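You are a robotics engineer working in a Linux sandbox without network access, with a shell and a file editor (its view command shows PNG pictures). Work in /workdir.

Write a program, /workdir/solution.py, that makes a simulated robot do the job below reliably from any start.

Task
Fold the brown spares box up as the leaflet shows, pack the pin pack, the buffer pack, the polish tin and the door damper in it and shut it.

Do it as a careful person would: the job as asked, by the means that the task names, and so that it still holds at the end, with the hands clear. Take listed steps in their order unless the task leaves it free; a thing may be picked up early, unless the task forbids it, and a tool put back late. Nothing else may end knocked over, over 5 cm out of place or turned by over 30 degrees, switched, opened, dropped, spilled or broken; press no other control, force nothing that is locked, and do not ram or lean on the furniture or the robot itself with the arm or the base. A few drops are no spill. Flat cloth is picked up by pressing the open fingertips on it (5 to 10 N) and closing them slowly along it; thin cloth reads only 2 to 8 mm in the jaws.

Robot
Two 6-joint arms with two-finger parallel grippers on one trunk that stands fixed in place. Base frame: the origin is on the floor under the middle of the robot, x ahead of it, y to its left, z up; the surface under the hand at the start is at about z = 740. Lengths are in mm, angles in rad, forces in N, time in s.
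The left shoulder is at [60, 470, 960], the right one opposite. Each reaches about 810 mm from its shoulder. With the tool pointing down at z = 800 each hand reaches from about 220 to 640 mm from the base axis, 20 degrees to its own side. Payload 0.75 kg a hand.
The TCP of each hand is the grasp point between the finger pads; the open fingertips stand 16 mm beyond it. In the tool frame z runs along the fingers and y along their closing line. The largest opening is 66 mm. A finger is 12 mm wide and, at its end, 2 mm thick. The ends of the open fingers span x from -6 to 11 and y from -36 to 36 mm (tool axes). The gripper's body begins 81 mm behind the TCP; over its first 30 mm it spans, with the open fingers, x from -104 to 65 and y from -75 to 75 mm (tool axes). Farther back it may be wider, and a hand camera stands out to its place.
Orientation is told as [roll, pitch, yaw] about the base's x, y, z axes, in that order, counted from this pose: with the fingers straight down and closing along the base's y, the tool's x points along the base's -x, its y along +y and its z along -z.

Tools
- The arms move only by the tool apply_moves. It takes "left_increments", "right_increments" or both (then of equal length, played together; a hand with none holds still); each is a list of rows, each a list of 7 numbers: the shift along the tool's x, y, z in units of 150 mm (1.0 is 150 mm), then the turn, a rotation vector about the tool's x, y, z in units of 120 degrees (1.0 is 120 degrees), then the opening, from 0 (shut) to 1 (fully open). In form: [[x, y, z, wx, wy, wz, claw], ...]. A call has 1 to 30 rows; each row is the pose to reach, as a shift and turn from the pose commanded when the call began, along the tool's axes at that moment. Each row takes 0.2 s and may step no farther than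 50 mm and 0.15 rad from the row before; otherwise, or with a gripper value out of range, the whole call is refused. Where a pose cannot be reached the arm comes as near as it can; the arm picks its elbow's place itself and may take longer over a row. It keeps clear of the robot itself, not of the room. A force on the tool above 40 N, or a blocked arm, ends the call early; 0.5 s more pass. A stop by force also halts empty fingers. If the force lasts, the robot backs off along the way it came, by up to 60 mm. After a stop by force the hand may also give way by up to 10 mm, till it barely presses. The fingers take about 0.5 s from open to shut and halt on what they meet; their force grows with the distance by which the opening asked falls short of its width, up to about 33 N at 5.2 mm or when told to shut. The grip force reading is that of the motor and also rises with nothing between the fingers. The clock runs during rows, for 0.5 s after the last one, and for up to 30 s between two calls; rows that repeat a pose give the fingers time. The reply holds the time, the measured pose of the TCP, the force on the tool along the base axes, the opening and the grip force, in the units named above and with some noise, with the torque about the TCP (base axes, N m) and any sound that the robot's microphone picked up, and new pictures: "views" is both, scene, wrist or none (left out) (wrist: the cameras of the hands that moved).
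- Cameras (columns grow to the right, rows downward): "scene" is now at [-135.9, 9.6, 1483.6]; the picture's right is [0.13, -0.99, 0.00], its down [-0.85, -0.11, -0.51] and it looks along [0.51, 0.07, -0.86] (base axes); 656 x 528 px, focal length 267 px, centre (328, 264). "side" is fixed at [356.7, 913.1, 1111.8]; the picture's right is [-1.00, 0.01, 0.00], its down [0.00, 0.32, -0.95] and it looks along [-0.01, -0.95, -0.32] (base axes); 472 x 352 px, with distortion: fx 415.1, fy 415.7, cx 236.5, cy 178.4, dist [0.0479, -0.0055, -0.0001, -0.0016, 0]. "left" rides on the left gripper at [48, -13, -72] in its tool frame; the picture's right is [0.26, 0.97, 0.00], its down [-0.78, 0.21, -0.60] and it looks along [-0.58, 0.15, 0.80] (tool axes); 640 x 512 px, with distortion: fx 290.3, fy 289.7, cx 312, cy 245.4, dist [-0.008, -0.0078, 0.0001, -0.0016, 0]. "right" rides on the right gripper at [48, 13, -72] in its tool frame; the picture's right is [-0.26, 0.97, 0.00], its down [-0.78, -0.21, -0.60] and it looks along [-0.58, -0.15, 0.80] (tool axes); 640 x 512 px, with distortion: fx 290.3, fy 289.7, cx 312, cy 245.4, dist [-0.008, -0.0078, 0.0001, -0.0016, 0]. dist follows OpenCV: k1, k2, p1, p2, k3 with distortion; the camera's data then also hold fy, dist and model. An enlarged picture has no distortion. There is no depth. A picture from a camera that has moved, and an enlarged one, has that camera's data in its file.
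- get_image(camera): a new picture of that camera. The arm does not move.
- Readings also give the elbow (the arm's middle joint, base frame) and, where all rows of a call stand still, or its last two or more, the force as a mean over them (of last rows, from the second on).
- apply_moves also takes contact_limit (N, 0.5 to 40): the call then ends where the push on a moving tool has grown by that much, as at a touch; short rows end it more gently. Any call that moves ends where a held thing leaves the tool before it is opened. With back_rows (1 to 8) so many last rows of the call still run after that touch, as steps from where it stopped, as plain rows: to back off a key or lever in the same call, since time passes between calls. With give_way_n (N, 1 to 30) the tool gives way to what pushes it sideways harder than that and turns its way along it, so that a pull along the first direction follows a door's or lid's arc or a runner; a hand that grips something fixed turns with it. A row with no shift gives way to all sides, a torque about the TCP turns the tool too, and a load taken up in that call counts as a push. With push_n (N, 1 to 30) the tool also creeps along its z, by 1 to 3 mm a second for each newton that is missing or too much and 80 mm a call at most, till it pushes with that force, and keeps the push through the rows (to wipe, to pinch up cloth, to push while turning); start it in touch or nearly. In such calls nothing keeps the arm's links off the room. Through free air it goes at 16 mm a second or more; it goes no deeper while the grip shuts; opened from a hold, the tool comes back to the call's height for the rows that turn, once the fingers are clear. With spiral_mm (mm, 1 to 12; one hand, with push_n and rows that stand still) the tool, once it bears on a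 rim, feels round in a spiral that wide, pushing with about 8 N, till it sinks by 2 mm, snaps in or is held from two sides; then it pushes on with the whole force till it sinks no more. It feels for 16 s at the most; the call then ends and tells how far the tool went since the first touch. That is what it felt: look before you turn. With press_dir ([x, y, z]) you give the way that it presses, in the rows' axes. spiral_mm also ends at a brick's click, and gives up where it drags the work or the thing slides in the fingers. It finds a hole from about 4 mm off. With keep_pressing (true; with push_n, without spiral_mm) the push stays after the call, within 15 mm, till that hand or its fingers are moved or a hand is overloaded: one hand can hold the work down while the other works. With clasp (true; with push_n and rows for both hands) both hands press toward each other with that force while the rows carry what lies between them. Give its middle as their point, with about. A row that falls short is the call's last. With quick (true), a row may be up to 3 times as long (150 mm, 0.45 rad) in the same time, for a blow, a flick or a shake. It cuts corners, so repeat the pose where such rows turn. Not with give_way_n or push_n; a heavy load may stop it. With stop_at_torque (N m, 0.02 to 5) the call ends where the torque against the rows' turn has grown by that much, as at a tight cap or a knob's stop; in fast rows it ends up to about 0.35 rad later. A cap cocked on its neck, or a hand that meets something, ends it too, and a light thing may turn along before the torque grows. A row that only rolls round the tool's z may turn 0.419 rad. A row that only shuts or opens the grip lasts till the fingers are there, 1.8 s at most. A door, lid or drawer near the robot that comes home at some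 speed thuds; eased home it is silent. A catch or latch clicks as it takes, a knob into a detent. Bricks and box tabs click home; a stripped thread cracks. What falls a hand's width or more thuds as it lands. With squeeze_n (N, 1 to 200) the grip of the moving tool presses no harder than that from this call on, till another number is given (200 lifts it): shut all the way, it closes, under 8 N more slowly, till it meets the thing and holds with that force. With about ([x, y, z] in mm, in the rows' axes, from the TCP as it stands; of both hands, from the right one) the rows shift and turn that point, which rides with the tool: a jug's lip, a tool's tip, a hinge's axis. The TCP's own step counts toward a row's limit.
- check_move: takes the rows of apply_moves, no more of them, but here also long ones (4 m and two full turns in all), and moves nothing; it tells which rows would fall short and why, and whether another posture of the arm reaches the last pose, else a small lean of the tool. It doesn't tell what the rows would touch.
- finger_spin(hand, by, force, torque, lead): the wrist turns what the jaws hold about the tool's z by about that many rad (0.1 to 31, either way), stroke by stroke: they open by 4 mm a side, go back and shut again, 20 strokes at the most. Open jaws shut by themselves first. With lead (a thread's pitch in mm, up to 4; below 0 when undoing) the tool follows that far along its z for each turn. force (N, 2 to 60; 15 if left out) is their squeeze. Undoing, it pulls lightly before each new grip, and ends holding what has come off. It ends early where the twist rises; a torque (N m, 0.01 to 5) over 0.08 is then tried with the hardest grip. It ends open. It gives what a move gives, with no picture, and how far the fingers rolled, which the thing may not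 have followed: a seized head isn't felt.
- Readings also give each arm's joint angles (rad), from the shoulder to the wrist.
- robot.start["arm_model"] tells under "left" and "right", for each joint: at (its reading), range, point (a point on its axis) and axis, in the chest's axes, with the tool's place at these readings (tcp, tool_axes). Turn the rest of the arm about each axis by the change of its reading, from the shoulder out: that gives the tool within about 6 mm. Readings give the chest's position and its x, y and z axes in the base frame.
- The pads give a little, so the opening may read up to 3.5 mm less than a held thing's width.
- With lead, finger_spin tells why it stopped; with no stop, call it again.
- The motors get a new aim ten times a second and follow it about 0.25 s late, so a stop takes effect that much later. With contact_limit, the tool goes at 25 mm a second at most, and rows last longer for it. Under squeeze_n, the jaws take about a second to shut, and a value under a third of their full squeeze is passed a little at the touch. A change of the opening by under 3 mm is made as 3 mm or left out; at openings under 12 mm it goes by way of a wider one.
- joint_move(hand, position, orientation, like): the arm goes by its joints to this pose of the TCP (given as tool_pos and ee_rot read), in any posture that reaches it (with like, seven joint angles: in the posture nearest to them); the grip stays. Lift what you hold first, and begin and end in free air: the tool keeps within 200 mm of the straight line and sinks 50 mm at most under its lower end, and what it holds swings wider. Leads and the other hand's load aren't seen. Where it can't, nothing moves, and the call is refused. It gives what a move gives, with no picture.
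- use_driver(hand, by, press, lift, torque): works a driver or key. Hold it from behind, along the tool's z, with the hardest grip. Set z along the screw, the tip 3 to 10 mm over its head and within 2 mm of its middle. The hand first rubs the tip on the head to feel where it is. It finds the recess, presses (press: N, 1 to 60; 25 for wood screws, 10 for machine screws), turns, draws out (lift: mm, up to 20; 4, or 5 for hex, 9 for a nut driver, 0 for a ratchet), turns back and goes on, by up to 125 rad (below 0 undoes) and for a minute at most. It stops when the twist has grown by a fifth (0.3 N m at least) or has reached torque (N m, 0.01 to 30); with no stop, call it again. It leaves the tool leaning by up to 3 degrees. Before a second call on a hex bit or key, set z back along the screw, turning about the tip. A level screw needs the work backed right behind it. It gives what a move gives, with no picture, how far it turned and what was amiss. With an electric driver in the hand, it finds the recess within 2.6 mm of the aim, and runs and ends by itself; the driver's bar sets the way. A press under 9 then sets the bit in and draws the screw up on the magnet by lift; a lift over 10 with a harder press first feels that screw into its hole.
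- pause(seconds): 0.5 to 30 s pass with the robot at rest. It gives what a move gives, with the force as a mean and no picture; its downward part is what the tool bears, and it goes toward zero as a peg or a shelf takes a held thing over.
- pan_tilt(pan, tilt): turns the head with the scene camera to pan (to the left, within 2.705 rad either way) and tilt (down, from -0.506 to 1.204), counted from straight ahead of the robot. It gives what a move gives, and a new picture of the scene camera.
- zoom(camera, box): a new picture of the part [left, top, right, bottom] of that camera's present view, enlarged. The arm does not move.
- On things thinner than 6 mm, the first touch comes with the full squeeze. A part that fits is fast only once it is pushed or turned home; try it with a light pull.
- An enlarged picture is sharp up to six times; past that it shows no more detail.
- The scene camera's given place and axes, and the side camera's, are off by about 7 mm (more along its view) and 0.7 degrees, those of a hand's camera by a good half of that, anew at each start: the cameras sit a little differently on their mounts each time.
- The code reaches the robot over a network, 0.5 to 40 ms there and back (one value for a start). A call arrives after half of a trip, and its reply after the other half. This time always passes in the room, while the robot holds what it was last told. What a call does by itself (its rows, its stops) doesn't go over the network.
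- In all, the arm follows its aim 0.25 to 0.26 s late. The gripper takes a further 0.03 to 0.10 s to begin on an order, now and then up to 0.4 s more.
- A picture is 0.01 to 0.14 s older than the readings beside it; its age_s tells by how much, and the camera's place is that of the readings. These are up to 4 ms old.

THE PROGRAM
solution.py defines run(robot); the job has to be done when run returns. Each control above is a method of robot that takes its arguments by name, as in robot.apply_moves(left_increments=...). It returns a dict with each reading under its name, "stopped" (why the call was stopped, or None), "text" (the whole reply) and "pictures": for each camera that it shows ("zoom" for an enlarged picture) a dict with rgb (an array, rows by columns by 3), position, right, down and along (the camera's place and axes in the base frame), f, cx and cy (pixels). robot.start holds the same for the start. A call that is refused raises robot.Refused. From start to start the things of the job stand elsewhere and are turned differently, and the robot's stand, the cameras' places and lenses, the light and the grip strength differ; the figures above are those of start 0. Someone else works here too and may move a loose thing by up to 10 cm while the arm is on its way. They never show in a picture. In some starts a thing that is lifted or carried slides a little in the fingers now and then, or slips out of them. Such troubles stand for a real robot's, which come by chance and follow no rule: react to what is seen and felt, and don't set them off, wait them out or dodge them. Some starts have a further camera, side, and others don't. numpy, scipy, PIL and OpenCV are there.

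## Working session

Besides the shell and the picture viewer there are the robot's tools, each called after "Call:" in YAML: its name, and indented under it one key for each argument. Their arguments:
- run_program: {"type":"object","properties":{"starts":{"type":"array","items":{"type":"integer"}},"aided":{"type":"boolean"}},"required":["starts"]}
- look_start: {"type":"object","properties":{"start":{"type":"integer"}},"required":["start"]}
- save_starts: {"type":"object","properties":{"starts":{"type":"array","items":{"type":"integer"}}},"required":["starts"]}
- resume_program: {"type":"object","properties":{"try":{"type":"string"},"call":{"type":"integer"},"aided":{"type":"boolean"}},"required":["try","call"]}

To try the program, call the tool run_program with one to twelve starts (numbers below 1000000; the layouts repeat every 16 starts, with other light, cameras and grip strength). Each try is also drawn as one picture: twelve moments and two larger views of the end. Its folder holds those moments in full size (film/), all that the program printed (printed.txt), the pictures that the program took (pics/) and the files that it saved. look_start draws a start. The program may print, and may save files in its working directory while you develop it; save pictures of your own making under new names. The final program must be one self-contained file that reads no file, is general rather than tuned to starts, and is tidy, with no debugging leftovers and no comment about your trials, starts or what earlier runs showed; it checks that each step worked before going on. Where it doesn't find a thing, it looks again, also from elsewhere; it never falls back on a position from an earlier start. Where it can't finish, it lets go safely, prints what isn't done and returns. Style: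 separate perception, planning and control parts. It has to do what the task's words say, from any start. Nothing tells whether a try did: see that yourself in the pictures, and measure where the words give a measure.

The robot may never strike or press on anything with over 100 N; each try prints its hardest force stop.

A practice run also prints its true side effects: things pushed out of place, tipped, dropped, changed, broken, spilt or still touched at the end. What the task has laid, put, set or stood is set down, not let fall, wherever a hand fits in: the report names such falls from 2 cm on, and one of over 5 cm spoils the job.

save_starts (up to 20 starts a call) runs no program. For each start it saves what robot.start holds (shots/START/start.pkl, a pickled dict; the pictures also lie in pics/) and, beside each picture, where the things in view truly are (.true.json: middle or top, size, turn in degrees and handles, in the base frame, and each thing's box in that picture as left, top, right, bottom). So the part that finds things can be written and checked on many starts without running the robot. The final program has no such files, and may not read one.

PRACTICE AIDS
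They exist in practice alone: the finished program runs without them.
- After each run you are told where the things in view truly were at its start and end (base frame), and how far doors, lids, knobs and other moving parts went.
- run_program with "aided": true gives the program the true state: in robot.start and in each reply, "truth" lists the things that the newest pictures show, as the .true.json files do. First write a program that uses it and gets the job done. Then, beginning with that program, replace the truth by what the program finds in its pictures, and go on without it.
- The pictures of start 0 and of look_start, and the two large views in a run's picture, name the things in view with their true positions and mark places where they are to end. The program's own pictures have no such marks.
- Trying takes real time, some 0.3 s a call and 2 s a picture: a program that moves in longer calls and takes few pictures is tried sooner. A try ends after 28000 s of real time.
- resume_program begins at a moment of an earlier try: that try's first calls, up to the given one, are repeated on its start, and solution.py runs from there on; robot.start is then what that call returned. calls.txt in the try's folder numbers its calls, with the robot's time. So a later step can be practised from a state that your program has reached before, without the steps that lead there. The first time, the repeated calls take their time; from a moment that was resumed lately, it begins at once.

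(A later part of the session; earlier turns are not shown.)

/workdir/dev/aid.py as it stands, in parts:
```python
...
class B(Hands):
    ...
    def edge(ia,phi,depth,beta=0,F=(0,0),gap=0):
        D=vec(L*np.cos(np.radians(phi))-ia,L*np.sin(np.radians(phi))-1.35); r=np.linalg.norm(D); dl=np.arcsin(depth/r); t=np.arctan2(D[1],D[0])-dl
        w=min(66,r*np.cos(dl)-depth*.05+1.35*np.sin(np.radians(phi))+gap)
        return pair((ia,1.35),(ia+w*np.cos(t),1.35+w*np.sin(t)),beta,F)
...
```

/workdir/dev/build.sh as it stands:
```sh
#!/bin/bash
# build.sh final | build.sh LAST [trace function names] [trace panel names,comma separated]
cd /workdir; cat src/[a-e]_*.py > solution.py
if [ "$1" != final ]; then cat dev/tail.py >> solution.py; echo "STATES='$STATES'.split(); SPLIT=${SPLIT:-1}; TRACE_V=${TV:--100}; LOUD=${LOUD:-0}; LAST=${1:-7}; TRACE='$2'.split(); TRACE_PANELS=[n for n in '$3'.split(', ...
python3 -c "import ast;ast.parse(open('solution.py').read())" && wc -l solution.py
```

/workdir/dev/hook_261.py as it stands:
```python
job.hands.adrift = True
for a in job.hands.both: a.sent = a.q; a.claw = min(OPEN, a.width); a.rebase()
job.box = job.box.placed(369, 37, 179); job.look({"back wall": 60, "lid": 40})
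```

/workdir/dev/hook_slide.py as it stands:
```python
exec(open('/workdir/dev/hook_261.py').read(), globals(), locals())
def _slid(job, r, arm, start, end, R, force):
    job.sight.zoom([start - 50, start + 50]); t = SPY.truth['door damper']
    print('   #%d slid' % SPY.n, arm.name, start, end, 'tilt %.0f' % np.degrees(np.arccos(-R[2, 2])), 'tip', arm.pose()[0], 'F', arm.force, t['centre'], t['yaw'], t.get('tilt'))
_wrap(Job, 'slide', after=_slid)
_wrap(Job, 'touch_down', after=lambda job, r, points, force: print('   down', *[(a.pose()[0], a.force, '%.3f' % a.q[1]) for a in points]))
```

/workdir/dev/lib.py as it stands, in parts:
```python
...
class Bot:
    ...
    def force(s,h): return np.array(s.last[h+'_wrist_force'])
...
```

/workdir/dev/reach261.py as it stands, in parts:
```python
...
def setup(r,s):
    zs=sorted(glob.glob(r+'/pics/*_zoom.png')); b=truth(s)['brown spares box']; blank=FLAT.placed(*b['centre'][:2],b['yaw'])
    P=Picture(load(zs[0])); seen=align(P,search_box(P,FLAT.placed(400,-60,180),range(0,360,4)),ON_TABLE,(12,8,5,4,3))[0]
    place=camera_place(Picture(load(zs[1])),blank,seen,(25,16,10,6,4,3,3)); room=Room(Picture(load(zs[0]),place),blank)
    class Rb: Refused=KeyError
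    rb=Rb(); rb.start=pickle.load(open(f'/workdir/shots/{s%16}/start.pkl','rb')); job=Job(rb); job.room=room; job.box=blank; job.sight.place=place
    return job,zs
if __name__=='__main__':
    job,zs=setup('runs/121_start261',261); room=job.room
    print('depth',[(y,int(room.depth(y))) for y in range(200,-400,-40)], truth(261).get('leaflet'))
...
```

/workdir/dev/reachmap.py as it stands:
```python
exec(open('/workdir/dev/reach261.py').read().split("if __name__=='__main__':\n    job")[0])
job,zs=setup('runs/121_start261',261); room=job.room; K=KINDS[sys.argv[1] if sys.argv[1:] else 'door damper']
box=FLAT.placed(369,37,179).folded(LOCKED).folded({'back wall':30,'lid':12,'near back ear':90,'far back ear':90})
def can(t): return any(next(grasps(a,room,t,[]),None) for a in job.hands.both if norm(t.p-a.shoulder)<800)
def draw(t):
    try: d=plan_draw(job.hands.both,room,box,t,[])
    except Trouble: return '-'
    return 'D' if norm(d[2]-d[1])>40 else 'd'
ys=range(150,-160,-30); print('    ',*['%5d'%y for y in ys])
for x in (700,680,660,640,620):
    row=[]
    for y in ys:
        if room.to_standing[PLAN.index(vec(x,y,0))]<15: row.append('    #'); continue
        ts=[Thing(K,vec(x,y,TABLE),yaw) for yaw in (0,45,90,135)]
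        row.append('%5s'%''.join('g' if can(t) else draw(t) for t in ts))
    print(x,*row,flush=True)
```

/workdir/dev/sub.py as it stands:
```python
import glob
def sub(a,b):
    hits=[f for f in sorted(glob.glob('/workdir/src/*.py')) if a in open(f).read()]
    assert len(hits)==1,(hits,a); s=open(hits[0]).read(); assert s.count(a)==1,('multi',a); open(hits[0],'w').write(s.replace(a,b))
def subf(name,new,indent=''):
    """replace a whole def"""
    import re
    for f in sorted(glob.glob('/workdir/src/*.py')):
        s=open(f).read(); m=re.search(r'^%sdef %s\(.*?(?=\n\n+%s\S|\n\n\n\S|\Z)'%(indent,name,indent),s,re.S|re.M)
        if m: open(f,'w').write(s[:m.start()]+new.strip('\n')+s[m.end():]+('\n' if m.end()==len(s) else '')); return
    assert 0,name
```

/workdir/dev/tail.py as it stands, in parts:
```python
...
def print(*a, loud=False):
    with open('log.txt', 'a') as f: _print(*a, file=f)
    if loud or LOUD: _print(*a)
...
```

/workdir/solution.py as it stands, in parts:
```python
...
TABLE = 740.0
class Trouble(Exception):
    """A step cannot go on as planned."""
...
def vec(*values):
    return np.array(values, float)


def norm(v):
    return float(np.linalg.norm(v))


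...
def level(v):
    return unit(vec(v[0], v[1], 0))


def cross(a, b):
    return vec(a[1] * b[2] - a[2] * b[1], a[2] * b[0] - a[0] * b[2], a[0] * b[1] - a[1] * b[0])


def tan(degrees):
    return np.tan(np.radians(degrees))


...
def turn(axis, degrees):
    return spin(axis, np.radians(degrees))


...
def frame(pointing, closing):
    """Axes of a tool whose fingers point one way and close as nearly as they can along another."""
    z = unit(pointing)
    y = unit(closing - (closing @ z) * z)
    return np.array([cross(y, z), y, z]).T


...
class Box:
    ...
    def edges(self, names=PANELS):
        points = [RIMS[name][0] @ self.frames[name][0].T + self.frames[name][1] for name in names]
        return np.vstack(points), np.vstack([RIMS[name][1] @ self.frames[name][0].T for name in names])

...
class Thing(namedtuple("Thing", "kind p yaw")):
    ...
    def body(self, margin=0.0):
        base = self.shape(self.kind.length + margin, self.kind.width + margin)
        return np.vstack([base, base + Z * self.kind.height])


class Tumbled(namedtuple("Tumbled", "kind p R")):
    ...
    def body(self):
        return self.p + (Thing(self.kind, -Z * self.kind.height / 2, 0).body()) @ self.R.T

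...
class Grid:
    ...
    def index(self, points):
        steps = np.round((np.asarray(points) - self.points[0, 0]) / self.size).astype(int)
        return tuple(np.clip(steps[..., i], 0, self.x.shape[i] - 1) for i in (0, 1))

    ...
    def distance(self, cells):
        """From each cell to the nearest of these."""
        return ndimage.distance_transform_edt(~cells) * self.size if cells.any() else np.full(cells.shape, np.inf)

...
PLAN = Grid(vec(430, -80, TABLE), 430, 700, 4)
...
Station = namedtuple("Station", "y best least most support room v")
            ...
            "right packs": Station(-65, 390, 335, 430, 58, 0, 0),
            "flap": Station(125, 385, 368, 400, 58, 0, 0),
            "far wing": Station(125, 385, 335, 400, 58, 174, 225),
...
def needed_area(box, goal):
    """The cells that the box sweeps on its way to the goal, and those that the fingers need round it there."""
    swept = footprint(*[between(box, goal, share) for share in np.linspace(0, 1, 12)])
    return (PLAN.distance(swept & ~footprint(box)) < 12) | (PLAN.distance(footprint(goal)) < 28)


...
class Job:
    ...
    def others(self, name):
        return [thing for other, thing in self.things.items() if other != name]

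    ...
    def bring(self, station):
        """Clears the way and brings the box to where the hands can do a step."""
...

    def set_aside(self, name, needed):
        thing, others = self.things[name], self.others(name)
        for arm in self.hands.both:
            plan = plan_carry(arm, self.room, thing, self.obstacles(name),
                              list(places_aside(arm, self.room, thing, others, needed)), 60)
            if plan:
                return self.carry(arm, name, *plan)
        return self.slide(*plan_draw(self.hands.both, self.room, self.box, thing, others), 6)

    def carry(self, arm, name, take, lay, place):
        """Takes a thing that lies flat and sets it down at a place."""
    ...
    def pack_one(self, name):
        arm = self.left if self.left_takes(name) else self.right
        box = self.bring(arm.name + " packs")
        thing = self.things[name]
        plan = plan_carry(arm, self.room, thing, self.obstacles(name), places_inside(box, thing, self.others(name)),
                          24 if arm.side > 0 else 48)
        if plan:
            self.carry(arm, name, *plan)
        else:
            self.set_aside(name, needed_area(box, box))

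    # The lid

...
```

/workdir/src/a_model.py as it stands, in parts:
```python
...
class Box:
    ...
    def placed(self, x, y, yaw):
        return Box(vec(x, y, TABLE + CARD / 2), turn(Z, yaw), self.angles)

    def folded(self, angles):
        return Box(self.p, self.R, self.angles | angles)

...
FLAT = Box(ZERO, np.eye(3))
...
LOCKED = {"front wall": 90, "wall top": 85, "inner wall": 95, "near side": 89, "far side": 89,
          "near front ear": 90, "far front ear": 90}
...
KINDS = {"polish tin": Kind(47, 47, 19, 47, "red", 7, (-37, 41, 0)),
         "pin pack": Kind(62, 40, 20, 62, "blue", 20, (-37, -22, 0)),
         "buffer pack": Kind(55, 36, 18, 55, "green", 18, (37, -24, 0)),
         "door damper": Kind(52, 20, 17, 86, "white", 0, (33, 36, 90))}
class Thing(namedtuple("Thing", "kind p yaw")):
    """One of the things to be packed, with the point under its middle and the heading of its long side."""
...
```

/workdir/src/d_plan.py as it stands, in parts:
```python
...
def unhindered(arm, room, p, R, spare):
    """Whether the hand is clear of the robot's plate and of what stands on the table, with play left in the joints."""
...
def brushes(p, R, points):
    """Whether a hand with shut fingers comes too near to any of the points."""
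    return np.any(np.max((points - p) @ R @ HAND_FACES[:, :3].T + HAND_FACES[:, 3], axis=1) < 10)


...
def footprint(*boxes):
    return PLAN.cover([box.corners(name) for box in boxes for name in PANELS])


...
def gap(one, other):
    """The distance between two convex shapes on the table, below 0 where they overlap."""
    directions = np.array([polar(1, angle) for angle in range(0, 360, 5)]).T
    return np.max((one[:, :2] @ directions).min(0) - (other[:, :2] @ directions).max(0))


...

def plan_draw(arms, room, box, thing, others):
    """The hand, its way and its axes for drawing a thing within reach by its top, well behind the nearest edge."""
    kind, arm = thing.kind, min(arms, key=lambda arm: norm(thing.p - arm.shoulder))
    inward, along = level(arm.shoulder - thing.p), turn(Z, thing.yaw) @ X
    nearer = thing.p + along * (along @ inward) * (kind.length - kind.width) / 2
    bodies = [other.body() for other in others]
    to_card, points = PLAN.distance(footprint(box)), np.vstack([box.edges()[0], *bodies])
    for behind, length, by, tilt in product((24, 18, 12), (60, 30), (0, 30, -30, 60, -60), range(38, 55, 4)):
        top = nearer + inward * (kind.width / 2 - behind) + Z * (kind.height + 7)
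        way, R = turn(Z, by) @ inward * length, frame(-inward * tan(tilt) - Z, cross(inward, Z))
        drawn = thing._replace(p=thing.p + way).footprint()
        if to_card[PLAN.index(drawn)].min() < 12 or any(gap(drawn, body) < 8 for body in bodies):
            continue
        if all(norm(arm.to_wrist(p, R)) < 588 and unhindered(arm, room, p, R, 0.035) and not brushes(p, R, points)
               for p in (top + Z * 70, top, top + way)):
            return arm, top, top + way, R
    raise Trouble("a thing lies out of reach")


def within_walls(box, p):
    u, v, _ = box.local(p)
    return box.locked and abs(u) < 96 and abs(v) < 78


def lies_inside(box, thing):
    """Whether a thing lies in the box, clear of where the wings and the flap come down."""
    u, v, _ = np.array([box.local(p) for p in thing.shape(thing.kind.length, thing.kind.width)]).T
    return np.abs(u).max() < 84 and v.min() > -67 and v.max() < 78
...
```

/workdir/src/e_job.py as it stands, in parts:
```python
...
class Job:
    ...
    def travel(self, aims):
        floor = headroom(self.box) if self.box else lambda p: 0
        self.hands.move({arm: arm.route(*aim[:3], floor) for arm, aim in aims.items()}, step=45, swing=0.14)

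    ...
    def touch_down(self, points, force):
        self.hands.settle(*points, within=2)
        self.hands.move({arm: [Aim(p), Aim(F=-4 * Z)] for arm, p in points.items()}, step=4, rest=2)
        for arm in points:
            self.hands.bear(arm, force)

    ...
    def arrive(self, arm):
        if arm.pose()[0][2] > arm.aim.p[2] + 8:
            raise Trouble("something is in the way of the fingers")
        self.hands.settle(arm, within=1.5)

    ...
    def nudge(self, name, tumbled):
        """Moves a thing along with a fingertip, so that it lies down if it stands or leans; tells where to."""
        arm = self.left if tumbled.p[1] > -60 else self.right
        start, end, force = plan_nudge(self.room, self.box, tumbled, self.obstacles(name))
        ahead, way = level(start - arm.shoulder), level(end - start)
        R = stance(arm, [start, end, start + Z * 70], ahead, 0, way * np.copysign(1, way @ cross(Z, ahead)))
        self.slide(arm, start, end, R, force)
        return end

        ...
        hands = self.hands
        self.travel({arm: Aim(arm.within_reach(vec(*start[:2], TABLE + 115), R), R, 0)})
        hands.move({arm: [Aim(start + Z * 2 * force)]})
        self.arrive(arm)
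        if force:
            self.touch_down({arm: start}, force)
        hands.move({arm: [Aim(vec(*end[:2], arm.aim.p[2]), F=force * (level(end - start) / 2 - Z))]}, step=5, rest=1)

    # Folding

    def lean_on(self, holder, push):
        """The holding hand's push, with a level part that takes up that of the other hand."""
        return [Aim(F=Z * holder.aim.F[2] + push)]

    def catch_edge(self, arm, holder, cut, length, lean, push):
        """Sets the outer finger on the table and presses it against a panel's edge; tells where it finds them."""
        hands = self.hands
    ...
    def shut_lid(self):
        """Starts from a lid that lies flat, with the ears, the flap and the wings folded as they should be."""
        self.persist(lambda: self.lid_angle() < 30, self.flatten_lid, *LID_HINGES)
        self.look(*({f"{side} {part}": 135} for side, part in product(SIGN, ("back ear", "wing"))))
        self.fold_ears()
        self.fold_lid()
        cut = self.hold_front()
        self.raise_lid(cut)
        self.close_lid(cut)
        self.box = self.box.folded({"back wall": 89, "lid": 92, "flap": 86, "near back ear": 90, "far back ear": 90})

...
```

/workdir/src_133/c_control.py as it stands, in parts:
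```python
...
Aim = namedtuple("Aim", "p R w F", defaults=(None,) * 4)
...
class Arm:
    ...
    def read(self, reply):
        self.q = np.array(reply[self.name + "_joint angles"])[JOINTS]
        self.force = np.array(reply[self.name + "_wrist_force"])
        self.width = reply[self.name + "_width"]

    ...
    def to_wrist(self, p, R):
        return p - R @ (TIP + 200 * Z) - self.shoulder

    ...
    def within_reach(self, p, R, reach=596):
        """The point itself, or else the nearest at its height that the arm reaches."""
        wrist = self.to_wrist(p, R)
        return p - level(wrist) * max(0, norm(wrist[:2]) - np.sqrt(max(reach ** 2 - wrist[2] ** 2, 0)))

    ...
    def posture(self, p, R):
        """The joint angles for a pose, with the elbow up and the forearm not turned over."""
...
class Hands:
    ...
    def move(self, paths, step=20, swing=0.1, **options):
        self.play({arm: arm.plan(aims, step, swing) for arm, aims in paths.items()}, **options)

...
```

Call:
resume_program:
  try: "121_start261"
  call: 452
  aided: true

```text
start 261: the program ran to its end; ended at 823 s after 51 calls; force stops 0; side effects: none; picture: runs/137_start261/film.png
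truly, at the start (base frame, mm): brown spares box middle [416.0, -169.0, 741.0], turned -162.0 degrees; pin pack middle [567.0, 215.0, 750.0], turned -64.0 degrees; brown spares box inside top [416.0, -171.0, 743.0], turned -162.0 degrees; buffer pack middle [430.0, 109.0, 749.0], turned -111.0 degrees; polish tin middle [561.0, 129.0, 749.0], turned -4.0 degrees; door damper middle [598.0, 33.0, 748.0], turned -105.0 degrees; brown spares box front wall middle [383.0, -67.0, 741.0], turned to -0.0 degrees (shut 90.0, open 0.0); brown spares box right front ear middle [267.0, -104.0, 741.0], turned to -0.0 degrees (shut 90.0, open 0.0); brown spares box wall top middle [374.0, -39.0, 741.0], turned to -0.0 degrees (shut 90.0, open 0.0); brown spares box inner wall middle [366.0, -12.0, 741.0], turned to -0.0 degrees (shut 90.0, open 0.0); brown spares box right side middle [299.0, -206.0, 741.0], turned to 0.0 degrees (shut 90.0, open 0.0); brown spares box left front ear middle [499.0, -30.0, 741.0], turned to -0.0 degrees (shut 90.0, open 0.0); brown spares box left side middle [532.0, -132.0, 741.0], turned to 0.0 degrees (shut 90.0, open 0.0); brown spares box back wall middle [448.0, -271.0, 741.0], turned to -0.0 degrees (shut 90.0, open 0.0); brown spares box right back ear middle [332.0, -308.0, 741.0], turned to 0.0 degrees (shut 90.0, open 0.0); brown spares box left back ear middle [564.0, -234.0, 741.0], turned to 0.0 degrees (shut 90.0, open 0.0)
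truly, at the end (base frame, mm): brown spares box middle [369.0, 37.0, 741.0], turned 179.0 degrees; pin pack middle [567.0, 215.0, 750.0], turned -64.0 degrees; brown spares box inside top [369.0, 35.0, 743.0], turned 179.0 degrees; buffer pack middle [431.0, 213.0, 749.0], turned -35.0 degrees; polish tin middle [405.0, -5.0, 752.0], turned -64.0 degrees; door damper middle [631.0, 54.0, 748.0], turned -108.0 degrees; brown spares box lid flap middle [365.0, -218.0, 884.0], turned to 1.4 degrees (shut 90.0, open 0.0); brown spares box lid middle [366.0, -146.0, 818.0], turned to 11.5 degrees (shut 90.0, open 0.0); brown spares box right lid wing middle [255.0, -147.0, 821.0], turned to 0.1 degrees (shut 90.0, open 0.0); brown spares box left lid wing middle [478.0, -150.0, 821.0], turned to 0.1 degrees (shut 90.0, open 0.0); brown spares box wall top middle [370.0, 115.0, 793.0], turned to 83.8 degrees (shut 90.0, open 0.0); brown spares box front wall middle [370.0, 119.0, 767.0], turned to 89.5 degrees (shut 90.0, open 0.0); brown spares box inner wall middle [370.0, 112.0, 768.0], turned to 95.3 degrees (shut 90.0, open 0.0)
truly, parts that move: brown spares box front wall turns from 90 (shut) to 0 (open) degrees: -0 at the start, -0 to 89.5 on the way, 89.5 at the end; brown spares box right front ear turns from 90 (shut) to 0 (open) degrees: -0 at the start, -0 to -0 on the way, -0 at the end; brown spares box wall top turns from 90 (shut) to 0 (open) degrees: -0 at the start, -0 to 83.8 on the way, 83.8 at the end; brown spares box inner wall turns from 90 (shut) to 0 (open) degrees: -0 at the start, -0 to 95.3 on the way, 95.3 at the end; brown spares box right side turns from 90 (shut) to 0 (open) degrees: 0 at the start, 0 to 90 on the way, 90 at the end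; brown spares box left front ear turns from 90 (shut) to 0 (open) degrees: -0 at the start, -0 to -0 on the way, -0 at the end; brown spares box left side turns from 90 (shut) to 0 (open) degrees: 0 at the start, 0 to 90 on the way, 90 at the end; brown spares box back wall turns from 90 (shut) to 0 (open) degrees: -0 at the start, -0 to 30.4 on the way, 30.4 at the end
END call 465 t 823 FW 90 top 84 IW 95 li 12 | pol(-38,45,12) pin(-200,-174,9) buf(-64,-172,8) doo(-264,-13,8)
```

```bash
cd /workdir && cut -c1-260 runs/137_start261/log.txt
```

```text
   #422 see (366,40,180) err(-2,3,1) BW 29 li 13 nbe 93 fbe 91
q [ 0.6  1.2  0.7 -0.   0.4 -2.8] hull 759.8329180182136
above aim 740.1 776.0 at 740.1 776.1 F [1 2] q4 0.37 [657.0, 35.0, 748.0] -108.0 0
down aim 738.9 759.6 at 738.9 759.6 F [-2  5] q4 0.36 [657.0, 35.0, 748.0] -108.0 0
drag aim 734.9 759.6 at 732.6 760.2 F [-9  3] q4 0.36 [657.0, 35.0, 748.0] -108.0 0
drag aim 730.9 759.6 at 730.0 759.8 F [-5  3] q4 0.36 [654.0, 36.0, 748.0] -108.0 0
drag aim 726.9 759.6 at 726.2 760.2 F [-9  3] q4 0.37 [651.0, 38.0, 748.0] -108.0 0
drag aim 722.9 759.6 at 722.3 759.4 F [-10   2] q4 0.37 [648.0, 41.0, 748.0] -108.0 0
drag aim 718.9 759.6 at 719.4 760.2 F [-9  2] q4 0.38 [645.0, 42.0, 748.0] -108.0 0
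drag aim 714.9 759.6 at 714.1 760.6 F [-7  3] q4 0.39 [641.0, 46.0, 748.0] -108.0 0
drag aim 710.9 759.6 at 709.8 758.9 F [-8  3] q4 0.40 [638.0, 48.0, 748.0] -108.0 0
drag aim 706.9 759.6 at 706.9 759.7 F [-8  2] q4 0.41 [636.0, 50.0, 748.0] -108.0 0
drag aim 702.9 759.6 at 701.8 760.7 F [-9  3] q4 0.41 [631.0, 53.0, 748.0] -108.0 0
[631.0, 54.0, 748.0] -108.0 0
END call 465 t 823 FW 90 top 84 IW 95 li 12 | pol(-38,45,12) pin(-200,-174,9) buf(-64,-172,8) doo(-264,-13,8)
```

```bash
cd /workdir && grep -H -E "TROUBLE|short by|stopped" runs/{103,108,122,131}_start*/log.txt | sed 's#runs/##; s#/log.txt##' | cut -c1-210
```

```text
103_start212:   #224 TROUBLE the box could not be brought within reach @ fold_side:1735 bring:1514
103_start214:   #116 TROUBLE the fingers missed the door damper @ carry:1577 take_hold:1595
103_start219:   #378 TROUBLE the polish tin has moved @ carry:1573
103_start222:   #110 TROUBLE the fingers missed the buffer pack @ carry:1577 take_hold:1595
103_start222:   #503 stopped in row 3 (left hand): the force on the tool passed its limit at 47 N (the readings are from after the stop); the commanded pose is now the measured one
103_start222:   #505 TROUBLE stopped in row 3 (left hand): the force on the tool passed its limit at 47 N (the readings @ roll_front_wall:1811 roll_inner_wall:1846 _crease:2216
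103_start222:   #526 stopped in row 3 (left hand): the held thing left the tool; the commanded pose is now the measured one
103_start222:   #571 stopped in row 3 (left hand): the held thing left the tool; the commanded pose is now the measured one
103_start222:FAILED 3 stopped in row 3 (left hand): the force on the tool passed its limit at 47 N (the readings are from after the stop); the commanded pose is now the measured one
103_start223:   #442 stopped in row 4 (left hand): the held thing left the tool; the commanded pose is now the measured one
103_start223:   #444 stopped in row 3 (left hand): the held thing left the tool; the commanded pose is now the measured one
108_start224:   #428 TROUBLE the fingers missed the polish tin @ carry:1580 take_hold:1598
108_start225:   #652 TROUBLE the polish tin has moved @ carry:1576
108_start232:   #438 stopped in row 1 (right hand): the force on the tool passed its limit at 40 N (the readings are from after the stop); the commanded pose is now the measured one
108_start232:   #438 TROUBLE stopped in row 1 (right hand): the force on the tool passed its limit at 40 N (the reading @ roll_front_wall:1819 _crease:2219
108_start232:FAILED 3 stopped in row 1 (right hand): the force on the tool passed its limit at 40 N (the readings are from after the stop); the commanded pose is now the measured one
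108_start236:   #121 TROUBLE the fingers missed the door damper @ carry:1580 take_hold:1598
122_start266:   #93 TROUBLE the fingers missed the pin pack @ carry:1636 take_hold:1654
122_start268:   #118 TROUBLE the fingers missed the door damper @ carry:1636 take_hold:1654
122_start269:   #92 TROUBLE the fingers missed the buffer pack @ carry:1636 take_hold:1654
122_start271:   #110 stopped in row 4 (left hand): the held thing left the tool; the commanded pose is now the measured one
122_start271:   #110 TROUBLE stopped in row 4 (left hand): the held thing left the tool; the commanded pose is now the  @ convey:1666 _crease:2290
122_start272:   #547 stopped in row 20 (left hand): the held thing left the tool; the commanded pose is now the measured one
122_start272:   #547 TROUBLE stopped in row 20 (left hand): the held thing left the tool; the commanded pose is now the @ convey:1665 _crease:2290
```

```bash
cd /workdir && python3 - <<'E'
import re
s=open('src/d_plan.py').read()
a=s.index('def plan_draw'); b=s.index('def within_walls')
s=s[:a]+'''def plan_draw(arms, room, box, thing, others):
    """The hand and its way for drawing a thing within reach by its top, from well behind the nearest edge."""
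    kind, arm = thing.kind, min(arms, key=lambda arm: norm(thing.p - arm.shoulder))
    inward, along = level(arm.shoulder - thing.p), turn(Z, thing.yaw) @ X
    nearer = thing.p + along * (along @ inward) * (kind.length - kind.width) / 2
    bodies = [other.body() for other in others]
    to_card, points = PLAN.distance(footprint(box)), np.vstack([box.edges()[0], *bodies])

    def aim(p, tilt):
        """The hand is turned over, since only that corner of the fingers clings."""
        return Aim(p, frame(-inward * tan(tilt) - Z, cross(inward, Z)) @ turn(Z, 163 * arm.side))

    def clear(p, R):
        return norm(arm.to_wrist(p, R)) < 588 and unhindered(arm, room, p, R, 0.035) and not brushes(p, R, points)

    for behind, length, by, tilt in product((23, 18, 13), (60, 30), (0, 30, -30, 60, -60), range(35, 51, 3)):
        top = nearer + inward * (kind.width / 2 - behind) + Z * (kind.height + 4)
        way = turn(Z, by) @ inward * length
        drawn = thing._replace(p=thing.p + way).footprint()
        start, end = aim(top, tilt), aim(top + way, tilt - length / 5)
        if (to_card[PLAN.index(drawn)].min() > 12 and all(gap(drawn, body) > 8 for body in bodies)
                and clear(top + Z * 70, start.R) and clear(start.p, start.R) and clear(end.p, end.R)):
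            return arm, start, end
    raise Trouble("a thing lies out of reach")


'''+s[b:]
open('src/d_plan.py','w').write(s)
s=open('src/e_job.py').read()
a=s.index('        self.slide(arm, start, end, R, force)'); b=s.index('    # Folding')
s=s[:a]+'''        self.slide(arm, Aim(start, R), Aim(end, R), force)
        return end

    def slide(self, arm, start, end, force):
        """Moves the shut fingertips along a level way, while they press down with this force."""
        hands, push = self.hands, force * (level(end.p - start.p) / 2 - Z)
        self.travel({arm: Aim(arm.within_reach(vec(*start.p[:2], TABLE + 115), start.R), start.R, 0)})
        hands.move({arm: [Aim(start.p + Z * 2 * force)]})
        self.arrive(arm)
        if force:
            self.touch_down({arm: start.p}, force)
        hands.move({arm: [Aim(vec(*end.p[:2], arm.aim.p[2]), end.R, F=push)]}, step=5, rest=1)

'''+s[b:]
open('src/e_job.py','w').write(s)
for f in ('dev/reachmap.py',):
    s=open(f).read().replace("norm(d[2]-d[1])","norm(d[2].p-d[1].p)"); open(f,'w').write(s)
s=open('dev/hook_slide.py').read().replace("start, end, R, force):","start, end, force):\n    start, end, R = start.p, end.p, start.R"); open('dev/hook_slide.py','w').write(s)
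E
dev/build.sh final; awk 'length>120' solution.py; python3 dev/reachmap.py; python3 dev/reachmap.py 'pin pack'; sed -n '/    def plan(self/,/return rows/p' src/c_control.py | sed -n 7,12p
```

```text
2223 solution.py
       150   120    90    60    30     0   -30   -60   -90  -120  -150
700  gggg  DDDD  D--D     #     #     #     #     #     #     #     #
680  gggg  gggg  DDDD  d-DD     #     #     #     #     #     #     #
660  gggg  gggg  gggg  DdDD  ---d  ----  ----  ----  gggg  gggg  gggg
640  gggg  gggg  gggg  gggg  --DD  ----  ----  gggg  gggg  gggg  gggg
620  gggg  gggg  gggg  gggg  gggg  ----  gggg  gggg  gggg  gggg  gggg
       150   120    90    60    30     0   -30   -60   -90  -120  -150
700  gggg  DDDD  DDDD     #     #     #     #     #     #     #     #
680  gggg  gggg  DDDD  DdDD     #     #     #     #     #     #     #
660  gggg  gggg  gggg  DDDD  ddDD  ----  ----  ----  gggg  gggg  gggg
640  gggg  gggg  gggg  gggg  DDDD  ----  ----  gggg  gggg  gggg  gggg
620  gggg  gggg  gggg  gggg  gggg  ----  gggg  gggg  gggg  gggg  gggg
        for aim in aims:
            aim = Aim(*[old if new is None else new for old, new in zip(last, aim)])
            w = to_vector(last.R.T @ aim.R)
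            n = int(np.ceil(max(norm(aim.p - last.p) / step, norm(w) / swing, norm(aim.F - last.F) / 5, 0.01)))
            for f in np.arange(1, n + 1) / n:
                q = self.joints(last.p + f * (aim.p - last.p), last.R @ to_matrix(f * w), q)
```

```bash
cd /workdir && cat > /tmp/why.py <<'E'
exec(open('/workdir/dev/reach261.py').read().split("if __name__=='__main__':\n    job")[0])
np.set_printoptions(precision=2,suppress=True)
job,zs=setup('runs/121_start261',261); room=job.room; K=KINDS['door damper']
for bx,by in ((369,37),(390,-65),(335,-65)):
  box=FLAT.placed(bx,by,179).folded(LOCKED).folded({'back wall':30,'lid':12,'near back ear':90,'far back ear':90})
  pts=box.edges()[0]
  for x,y in ((640,-30),(660,-60),(620,0),(654,50),(640,30)):
    t=Thing(K,vec(x,y,TABLE),97); arm=min(job.hands.both,key=lambda a:norm(t.p-a.shoulder)); inward=level(arm.shoulder-t.p)
    top=t.p-inward*8+Z*21; out=[]
    for tilt in (41,44,47,50):
        s=''
        for p,tl in ((top+Z*70,tilt),(top,tilt),(top+inward*30,tilt-6),(top+inward*60,tilt-12)):
            R=frame(-inward*tan(tl)-Z,cross(inward,Z))@turn(Z,163*arm.side)
            s+=('R' if norm(arm.to_wrist(p,R))>=588 else 'J' if not unhindered(arm,None,p,R,.035) else 'L' if not unhindered(arm,room,p,R,.035) else 'B' if brushes(p,R,pts) else '.')
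        out.append(s)
    print((bx,by),(x,y),arm.name,int(norm((t.p-arm.shoulder)[:2])),*out,arm.posture(top,R))
E
python3 /tmp/why.py
```

```text
(369, 37) (640, -30) right 727 RRBB .JBB .BBB .BBB [ 0.65  1.31  0.42 -0.    0.74 -2.84]
(369, 37) (660, -60) right 726 RRBB .JBB .BBB .BBB [ 0.6   1.3   0.46 -0.    0.72 -2.84]
(369, 37) (620, 0) left 730 RRBB .RBB .JBB .BBB [ 0.7   1.38  0.3  -0.    0.81 -2.84]
(369, 37) (654, 50) left 727 RR.. .J.. ..BB .BBB [ 0.62  1.31  0.44 -0.    0.74 -2.84]
(369, 37) (640, 30) left 727 RRB. .JBB .BBB .BBB [ 0.65  1.31  0.42 -0.    0.74 -2.84]
(390, -65) (640, -30) right 727 RRBB .JBB .BBB .BBB [ 0.65  1.31  0.42 -0.    0.74 -2.84]
(390, -65) (660, -60) right 726 RRB. .JBB .BBB .BBB [ 0.6   1.3   0.46 -0.    0.72 -2.84]
(390, -65) (620, 0) left 730 RR.. .R.. .J.. .B.. [ 0.7   1.38  0.3  -0.    0.81 -2.84]
(390, -65) (654, 50) left 727 RR.. .J.. .... .... [ 0.62  1.31  0.44 -0.    0.74 -2.84]
(390, -65) (640, 30) left 727 RR.. .J.. .... .... [ 0.65  1.31  0.42 -0.    0.74 -2.84]
(335, -65) (640, -30) right 727 RR.. .J.. .... .... [ 0.65  1.31  0.42 -0.    0.74 -2.84]
(335, -65) (660, -60) right 726 RR.. .J.. .... .... [ 0.6   1.3   0.46 -0.    0.72 -2.84]
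(335, -65) (620, 0) left 730 RR.. .R.. .J.. .... [ 0.7   1.38  0.3  -0.    0.81 -2.84]
(335, -65) (654, 50) left 727 RR.. .J.. .... .... [ 0.62  1.31  0.44 -0.    0.74 -2.84]
(335, -65) (640, 30) left 727 RR.. .J.. .... .... [ 0.65  1.31  0.42 -0.    0.74 -2.84]
```

```bash
cd /workdir && sed -n '/^def station_goal/,/^def drag_spots/p' src/d_plan.py; grep -h "edge" runs/{103,108,122}_start*/log.txt | awk '{print $2}' | sort -n | tr '\n' ' '; cat dev/dry.py | head -60
```

```text
def station_goal(box, room, station):
    """Where to bring the box for a step, or None if it lies well."""
    model = box.placed(0, station.y, 180)
    points = [*model.edges()[0][::3], *(model.at(-station.room, station.v + v) for v in range(-100, 101, 20))]
    most = min(station.most, *(room.depth(y) - x - 6 for x, y, _ in points))
    least = min(most - 6, max(station.least, room.edge + station.support))
    if least - 4 < box.p[0] < most + 4 and abs(box.p[1] - station.y) < 16 and abs(wrap(box.yaw - 180)) < 3.5:
        return None
    return box.placed(min(max(station.best, least + 4), most - 3), station.y, 180)


def between(box, goal, share):
    return box.placed(*(box.p + (goal.p - box.p) * share)[:2], box.yaw + wrap(goal.yaw - box.yaw) * share)


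def footprint(*boxes):
    return PLAN.cover([box.corners(name) for box in boxes for name in PANELS])


def needed_area(box, goal):
    """The cells that the box sweeps on its way to the goal, and those that the fingers need round it there."""
    swept = footprint(*[between(box, goal, share) for share in np.linspace(0, 1, 12)])
    return (PLAN.distance(swept & ~footprint(box)) < 12) | (PLAN.distance(footprint(goal)) < 28)


def drag_spots(arm, room, box, goal):
226.0 226.0 226.0 226.0 230.0 230.0 230.0 230.0 230.0 230.0 230.0 230.0 230.8 234.0 234.0 234.0 234.0 238.0 238.0 238.0 238.0 238.0 238.0 238.0 238.0 238.0 238.0 238.0 238.0 238.0 242.0 242.0 242.0 290.0 290.0 290.0 """Kinematic dry run of the whole job on the 16 layouts, without the simulator."""
import sys,pickle,json,glob,time
src=''.join(open(f).read() for f in sorted(glob.glob('/workdir/src/[a-e]_*.py'))); exec(compile(src,'solution.py','exec'))
import traceback
class Rb:
    Refused=KeyError
def layout(s):
    T={}
    for f in glob.glob(f'/workdir/shots/{s}/pics/*.true.json'):
        d=json.load(open(f)); d=d if isinstance(d,list) else d.get('things',d)
        for t in d: T[t['name']]=t
    return T
def room_of(s):
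    import os
    f=f'/workdir/runs/045_start{s}/'
    if os.path.exists(f):
        d=pickle.load(open(f+'data.pkl','rb')); l,r,place,p,yaw=pickle.load(open(f+'cal.pkl','rb')); return Room(Picture(d['table'],place),FLAT.placed(*p[:2],yaw))
    r=room_of(3); r.standing[:]=False; r.to_standing[:]=999; return r
from scipy.optimize import nnls
def hull(a,q,w):
    p,R=a.chain.pose(q); pts=np.vstack([HAND,[(0,w/2+2,0),(0,-w/2-2,0),(30,30,-216),(30,-30,-216),(-30,30,-216),(-30,-30,-216)]]); return p+pts@R.T
_i=np.arange(6000)+.5; _z=1-2*_i/6000; DIRS=np.array([np.sqrt(1-_z*_z)*np.cos(_i*2.39996),np.sqrt(1-_z*_z)*np.sin(_i*2.39996),_z]); DIRS=DIRS[:,DIRS[1]>-0.3]
def apart(A,B): return np.max((A@DIRS).min(0)-(B@DIRS).max(0))
NEG=float(__import__('os').environ.get('NEG',0)); CL=float(__import__('os').environ.get('CL',25))
def dry(s,only=None):
    near={}
    rb=Rb(); rb.start=pickle.load(open(f'/workdir/shots/{s}/start.pkl','rb')); job=Job(rb); T=layout(s); b=T['brown spares box']; H=job.hands; log=[]; calls=[0]
    job.box=FLAT.placed(*b['centre'][:2],b['yaw']); job.room=room_of(s); job.things={n:Thing(KINDS[n],vec(*T[n]['centre'][:2],TABLE),T[n]['yaw']) for n in KINDS}
    def play(scripts,rest=0,**o):
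        calls[0]+=1; fr=sys._getframe(2); fr=fr.f_back if fr.f_code.co_name in('travel','rise') else fr; at='%s:%d'%(fr.f_code.co_name,fr.f_lineno)
        for i in range(max(map(len,scripts.values()))):
            qs=[(a,*(scripts[a][min(i,len(scripts[a])-1)] if a in scripts else (a.sent,a.claw))) for a in H.both]
            if fr.f_code.co_name=='crease' and scripts.get(H.right): qs[1]=(H.right,qs[1][1]+H.right.strain(qs[1][1],H.right.aim.F*(1.8 if fr.f_locals['length']>50 else .6)),qs[1][2])
            if abs(qs[0][0].chain.pose(qs[0][1])[0][1]-qs[1][0].chain.pose(qs[1][1])[0][1])<330:
                f2=fr
                while f2 and not f2.f_code.co_name.startswith(('fold_','roll_f','raise_b','shut_l','drag','withd')): f2=f2.f_back
                k=(f2.f_code.co_name.split('_')[-1]+f2.f_locals.get('side','')+f2.f_locals.get('end','')) if f2 else at; near[k]=min(near.get(k,(999,)),(apart(hull(*qs[0]),hull(*qs[1])),at))
        for a,rows in scripts.items():
            for q,w in rows:
                p,R=a.chain.pose(q); hl=p+HAND@R.T
                if (q<a.chain.limits[0]+.03).any() or (q>a.chain.limits[1]-.03).any(): log.append('LIMIT %s %s j%s'%(a.name[0],at,[(int(j),int(np.sign(q[j]))) for j in np.flatnonzero((q<a.chain.limits[0]+.03)|(q>a.chain.limits[1]-.03))]))
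                if ((hl[:,0]<170)&(hl[:,2]<835)).any(): log.append('PLATE %s %s'%(a.name[0],at))
                if job.room.to_standing[PLAN.index(hl-np.outer(hl[:,2]-TABLE,X/4))][hl[:,2]<1000].min(initial=9)<1: log.append('LEAFLET %s %s'%(a.name[0],at))
            a.sent,a.claw=rows[-1]; a.q=a.joints(a.aim.p,a.aim.R,a.sent); a.width=a.claw if a.claw else held[0]; a.force=-a.aim.F
    held=[5]; moved=[]
    H.play=play; H.settle=lambda *a,**k:0; H.wait=lambda s:0; H.resync=lambda:0
    def bear(arm,force,tries=0): arm.aim=arm.aim._replace(F=-force*Z); H.clicks+=1
    H.bear=bear
    job.sight.confirm=lambda b,*a:b; job.find=lambda wanted=():0; job.sight.from_hand=lambda a:0
    globals()['find_things']=lambda p,r:job.things; globals()['find_again']=lambda p,r,t,o:t
    def follow(box,*groups):
        changed={k:v for g in groups for k,v in g.items() if v!=20}
        if moved: box=moved.pop()
        if changed.get('back wall')==92: return box
        for n in changed or ():
            if n in ('back wall','lid') and len(changed)>2: continue
            if not job.box.locked or n not in LOCKED: box=box.folded({n:{'flap':55,'front wall':38,'wall top':3,'inner wall':0,'back wall':max(30,box.angles['back wall']),'lid':max(12,box.angles['lid'])}.get(n,100 if 'wing' in n else 89)})
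        if NEG and 'side' in ''.join(changed): box=box.folded({n:-NEG for n in carried_by(list(changed)[0])[1:]})
        return box
    job.sight.follow=follow
```

```bash
cd /workdir && PYTHONPATH=dev python3 - <<'E'
from sub import *
sub('''            "flap": Station''','''            "drawing": Station(-65, 335, 330, 342, 58, 0, 0),
            "flap": Station''')
sub('''    def set_aside(self, name, needed):
''','''    def set_aside(self, name, needed):
        """Carries a thing to a free place; tells whether either hand reaches it."""
''')
sub('''                return self.carry(arm, name, *plan)
        return self.slide(*plan_draw(self.hands.both, self.room, self.box, thing, others), 6)
''','''                self.carry(arm, name, *plan)
                return True
        return False
''')
sub('''        else:
            self.set_aside(name, needed_area(box, box))
''','''        elif not self.set_aside(name, needed_area(box, box)):
            box = self.bring("drawing")
            self.slide(*plan_draw(self.hands.both, self.room, box, self.things[name], self.others(name)), 6)
''')
E
sed -i 's/FLAT.placed(369,37,179)/FLAT.placed(338,-65,179)/' dev/reachmap.py; dev/build.sh final; awk 'length>120' solution.py; python3 dev/reachmap.py; STATES="261_750.5" HOOK="$(cat dev/hook_slide.py)" dev/build.sh 5
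```

```text
2227 solution.py
       150   120    90    60    30     0   -30   -60   -90  -120  -150
700  gggg  DDDD  D--D     #     #     #     #     #     #     #     #
680  gggg  gggg  DDDD  D-DD     #     #     #     #     #     #     #
660  gggg  gggg  gggg  DDDD  D-DD  ----  DDD-  DDDD  gggg  gggg  gggg
640  gggg  gggg  gggg  gggg  DDDD  D--D  DDDD  gggg  gggg  gggg  gggg
620  gggg  gggg  gggg  gggg  gggg  DDDD  gggg  gggg  gggg  gggg  gggg
2363 solution.py
```

Call:
resume_program:
  try: "121_start261"
  call: 452
  aided: true

```text
start 261: the program ran to its end; ended at 2034 s after 758 calls; force stops 0; side effects: none; picture: runs/138_start261/film.png
truly, at the start (base frame, mm): brown spares box middle [416.0, -169.0, 741.0], turned -162.0 degrees; pin pack middle [567.0, 215.0, 750.0], turned -64.0 degrees; brown spares box inside top [416.0, -171.0, 743.0], turned -162.0 degrees; buffer pack middle [430.0, 109.0, 749.0], turned -111.0 degrees; polish tin middle [561.0, 129.0, 749.0], turned -4.0 degrees; door damper middle [598.0, 33.0, 748.0], turned -105.0 degrees; brown spares box front wall middle [383.0, -67.0, 741.0], turned to -0.0 degrees (shut 90.0, open 0.0); brown spares box right front ear middle [267.0, -104.0, 741.0], turned to -0.0 degrees (shut 90.0, open 0.0); brown spares box wall top middle [374.0, -39.0, 741.0], turned to -0.0 degrees (shut 90.0, open 0.0); brown spares box inner wall middle [366.0, -12.0, 741.0], turned to -0.0 degrees (shut 90.0, open 0.0); brown spares box right side middle [299.0, -206.0, 741.0], turned to 0.0 degrees (shut 90.0, open 0.0); brown spares box left front ear middle [499.0, -30.0, 741.0], turned to -0.0 degrees (shut 90.0, open 0.0); brown spares box left side middle [532.0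, -132.0, 741.0], turned to 0.0 degrees (shut 90.0, open 0.0); brown spares box back wall middle [448.0, -271.0, 741.0], turned to -0.0 degrees (shut 90.0, open 0.0); brown spares box right back ear middle [332.0, -308.0, 741.0], turned to 0.0 degrees (shut 90.0, open 0.0); brown spares box left back ear middle [564.0, -234.0, 741.0], turned to 0.0 degrees (shut 90.0, open 0.0)
truly, at the end (base frame, mm): brown spares box middle [336.0, -66.0, 741.0], turned 180.0 degrees; pin pack middle [567.0, 215.0, 750.0], turned -64.0 degrees; brown spares box inside top [336.0, -68.0, 743.0], turned 180.0 degrees; buffer pack middle [431.0, 213.0, 749.0], turned -35.0 degrees; polish tin middle [381.0, -120.0, 752.0], turned -60.0 degrees; door damper middle [670.0, 29.0, 748.0], turned -109.0 degrees; brown spares box lid flap middle [335.0, -335.0, 866.0], turned to 1.3 degrees (shut 90.0, open 0.0); brown spares box lid middle [336.0, -256.0, 809.0], turned to 9.5 degrees (shut 90.0, open 0.0); brown spares box right lid wing middle [224.0, -258.0, 811.0], turned to 0.1 degrees (shut 90.0, open 0.0); brown spares box left lid wing middle [447.0, -259.0, 811.0], turned to 0.1 degrees (shut 90.0, open 0.0); brown spares box back wall middle [336.0, -171.0, 753.0], turned to 26.1 degrees (shut 90.0, open 0.0); brown spares box right back ear middle [268.0, -144.0, 767.0], turned to 89.4 degrees (shut 90.0, open 0.0); brown spares box left back ear middle [404.0, -146.0, 767.0], turned to 87.9 degrees (shut 90.0, open 0.0)
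truly, parts that move: brown spares box front wall turns from 90 (shut) to 0 (open) degrees: -0 at the start, -0 to 90.1 on the way, 89.5 at the end; brown spares box right front ear turns from 90 (shut) to 0 (open) degrees: -0 at the start, -0 to -0 on the way, -0 at the end; brown spares box wall top turns from 90 (shut) to 0 (open) degrees: -0 at the start, -0 to 83.8 on the way, 79.7 at the end; brown spares box inner wall turns from 90 (shut) to 0 (open) degrees: -0 at the start, -0 to 101.2 on the way, 99.3 at the end; brown spares box right side turns from 90 (shut) to 0 (open) degrees: 0 at the start, 0 to 90 on the way, 89.9 at the end; brown spares box left front ear turns from 90 (shut) to 0 (open) degrees: -0 at the start, -0 to -0 on the way, -0 at the end; brown spares box left side turns from 90 (shut) to 0 (open) degrees: 0 at the start, 0 to 90 on the way, 90 at the end; brown spares box back wall turns from 90 (shut) to 0 (open) degrees: -0 at the start, -0 to 30.4 on the way, 26.1 at the end
   #1172 TROUBLE a thing lies out of reach @ pack_one:2067 plan_draw:1335
FAILED 5 a thing lies out of reach
```

```bash
cd /workdir && cut -c1-260 runs/138_start261/log.txt
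```

```text
   #422 see (366,40,180) err(-2,3,1) BW 29 li 13 nbe 93 fbe 91
STEP 5 pack the things call 422 t 781
   #425 tow (366,40,180)->(335,-65)
   down (array([666.3,  45.9, 759.8]), array([ 1.8, -1.5,  6. ]), '1.176')
   #449 slid left [666.1  46.7 761. ] [617.1  81.4 761. ] tilt 50 tip [610.8  86.6 742.8] F [ 6.5 -3.9 -1.7] [658.0, 34.0, 748.0] -108.0 0
   #456 tow (333,-63,180)->(365,40)
   #474 tow (367,40,180)->(335,-65)
   down (array([668.1,  46.1, 759.2]), array([-1.3,  1. ,  6.7]), '1.185')
   #501 slid left [667.1  45.7 761. ] [618.1  80.4 761. ] tilt 50 tip [612.7  84.4 743.3] F [ 7.2 -4.8 -1.3] [659.0, 34.0, 748.0] -108.0 0
   #508 tow (333,-61,180)->(365,40)
   #524 tow (366,40,180)->(335,-65)
   down (array([666.7,  43.1, 760. ]), array([-1.3,  0.6,  6.6]), '1.185')
   #548 slid left [667.1  45.3 761. ] [618.1  80.  761. ] tilt 50 tip [612.9  84.3 742.7] F [ 7.4 -4.2 -1.8] [659.0, 34.0, 748.0] -108.0 0
   #555 tow (334,-63,181)->(365,40)
   #573 tow (367,39,180)->(335,-65)
   down (array([669.6,  46. , 760.8]), array([ 0. , -0.6,  7.6]), '1.190')
   #606 slid left [668.1  45.7 761. ] [619.1  80.3 761. ] tilt 50 tip [611.2  84.1 742.3] F [ 6.6 -4.7 -2.8] [659.0, 34.0, 748.0] -108.0 0
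   #613 tow (335,-62,181)->(365,40)
   #628 tow (368,39,180)->(335,-65)
   down (array([668. ,  43.7, 759.9]), array([ 1.1, -0.4,  6.6]), '1.190')
   #650 slid left [668.1  45.7 761. ] [619.1  80.3 761. ] tilt 50 tip [612.4  85.4 742. ] F [ 7.4 -4.5 -2.3] [660.0, 34.0, 748.0] -109.0 0
   #657 tow (334,-62,181)->(365,40)
   #675 tow (369,40,180)->(335,-65)
   down (array([669.2,  45.1, 760.5]), array([-3.5,  2.9,  5.7]), '1.190')
   #702 slid left [668.1  44.7 761. ] [619.1  79.4 761. ] tilt 50 tip [612.1  83.5 743.3] F [ 6.9 -4.  -2.7] [660.0, 33.0, 748.0] -109.0 0
   #709 tow (333,-63,181)->(365,40)
   #730 tow (366,39,179)->(335,-65)
   down (array([665.5,  46.3, 759.8]), array([-4.1,  3.5,  6. ]), '1.192')
   #758 slid left [665.   47.6 761. ] [616.   82.2 761. ] tilt 47 tip [609.4  86.9 742.7] F [ 5.8 -3.4 -1.5] [665.0, 32.0, 748.0] -109.0 0
   #765 tow (333,-61,180)->(365,40)
   #781 tow (369,40,180)->(335,-65)
   down (array([668.8,  50.5, 759.2]), array([ 4.3, -4. ,  7.2]), '1.194')
   #806 slid left [665.9  49.5 761. ] [616.8  84.  761. ] tilt 47 tip [609.6  87.6 742.6] F [ 7.3 -4.1 -2.9] [665.0, 31.0, 748.0] -110.0 0
   #813 tow (332,-63,180)->(365,40)
   #833 tow (368,40,180)->(335,-65)
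   down (array([668.3,  49.9, 759.4]), array([-4.5,  3.3,  8. ]), '1.175')
   #856 slid left [666.8  48.9 761. ] [617.7  83.4 761. ] tilt 50 tip [611.1  87.6 742.5] F [ 6.  -4.5 -2.4] [666.0, 31.0, 748.0] -110.0 0
   #863 tow (332,-61,180)->(365,40)
   #879 tow (369,41,180)->(335,-65)
   down (array([667.4,  47.1, 759.7]), array([ 2. , -2.2,  8.6]), '1.178')
   #904 slid left [666.9  48.5 761. ] [617.8  83.  761. ] tilt 50 tip [612.3  87.2 742.7] F [ 6.1 -4.3 -2.7] [667.0, 31.0, 748.0] -110.0 0
   #911 tow (333,-62,180)->(365,40)
   #926 tow (369,39,180)->(335,-65)
   down (array([670. ,  49. , 759.6]), array([ 1.6, -2. ,  6.7]), '1.183')
   #951 slid left [667.8  47.9 761. ] [618.7  82.4 761. ] tilt 50 tip [611.6  87.  742.5] F [ 6.3 -5.6 -1.9] [667.0, 31.0, 748.0] -110.0 0
   #958 tow (332,-62,180)->(365,40)
   #980 tow (370,42,180)->(335,-65)
   down (array([670.7,  49.1, 759.6]), array([-4.1,  2.3,  6.9]), '1.187')
   #1002 slid left [667.9  48.5 761. ] [618.8  82.9 761. ] tilt 50 tip [612.4  87.9 743.2] F [ 6.7 -4.5 -2.4] [667.0, 31.0, 748.0] -110.0 0
   #1009 tow (335,-62,181)->(365,40)
   #1024 tow (367,40,180)->(335,-65)
   down (array([669.1,  48.5, 759.6]), array([-3.8,  2.3,  8.3]), '1.182')
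   #1049 slid left [667.9  47.5 761. ] [618.8  82.  761. ] tilt 50 tip [612.7  85.5 743.6] F [ 4.7 -4.2 -2.7] [667.0, 30.0, 748.0] -110.0 0
   #1056 tow (334,-61,180)->(365,40)
   #1071 tow (367,41,180)->(335,-65)
   down (array([670.1,  48.6, 759.2]), array([-3.8,  2.3,  8.1]), '1.187')
   #1093 slid left [668.9  48.5 761. ] [619.8  82.9 761. ] tilt 50 tip [613.9  87.7 743.7] F [ 6.6 -4.5 -2.2] [669.0, 30.0, 748.0] -109.0 0
   #1100 tow (334,-62,180)->(365,40)
   #1115 tow (366,40,180)->(335,-65)
   down (array([670.9,  47.5, 760.5]), array([-0.6,  0.7,  5.8]), '1.190')
   #1137 slid left [669.9  47.5 761. ] [620.8  81.9 761. ] tilt 50 tip [613.6  83.7 742.9] F [ 6.2 -5.  -2. ] [670.0, 29.0, 748.0] -109.0 0
   #1144 tow (333,-62,181)->(365,40)
   #1159 tow (367,40,180)->(335,-65)
   #1172 TROUBLE a thing lies out of reach @ pack_one:2067 plan_draw:1335
FAILED 5 a thing lies out of reach
```

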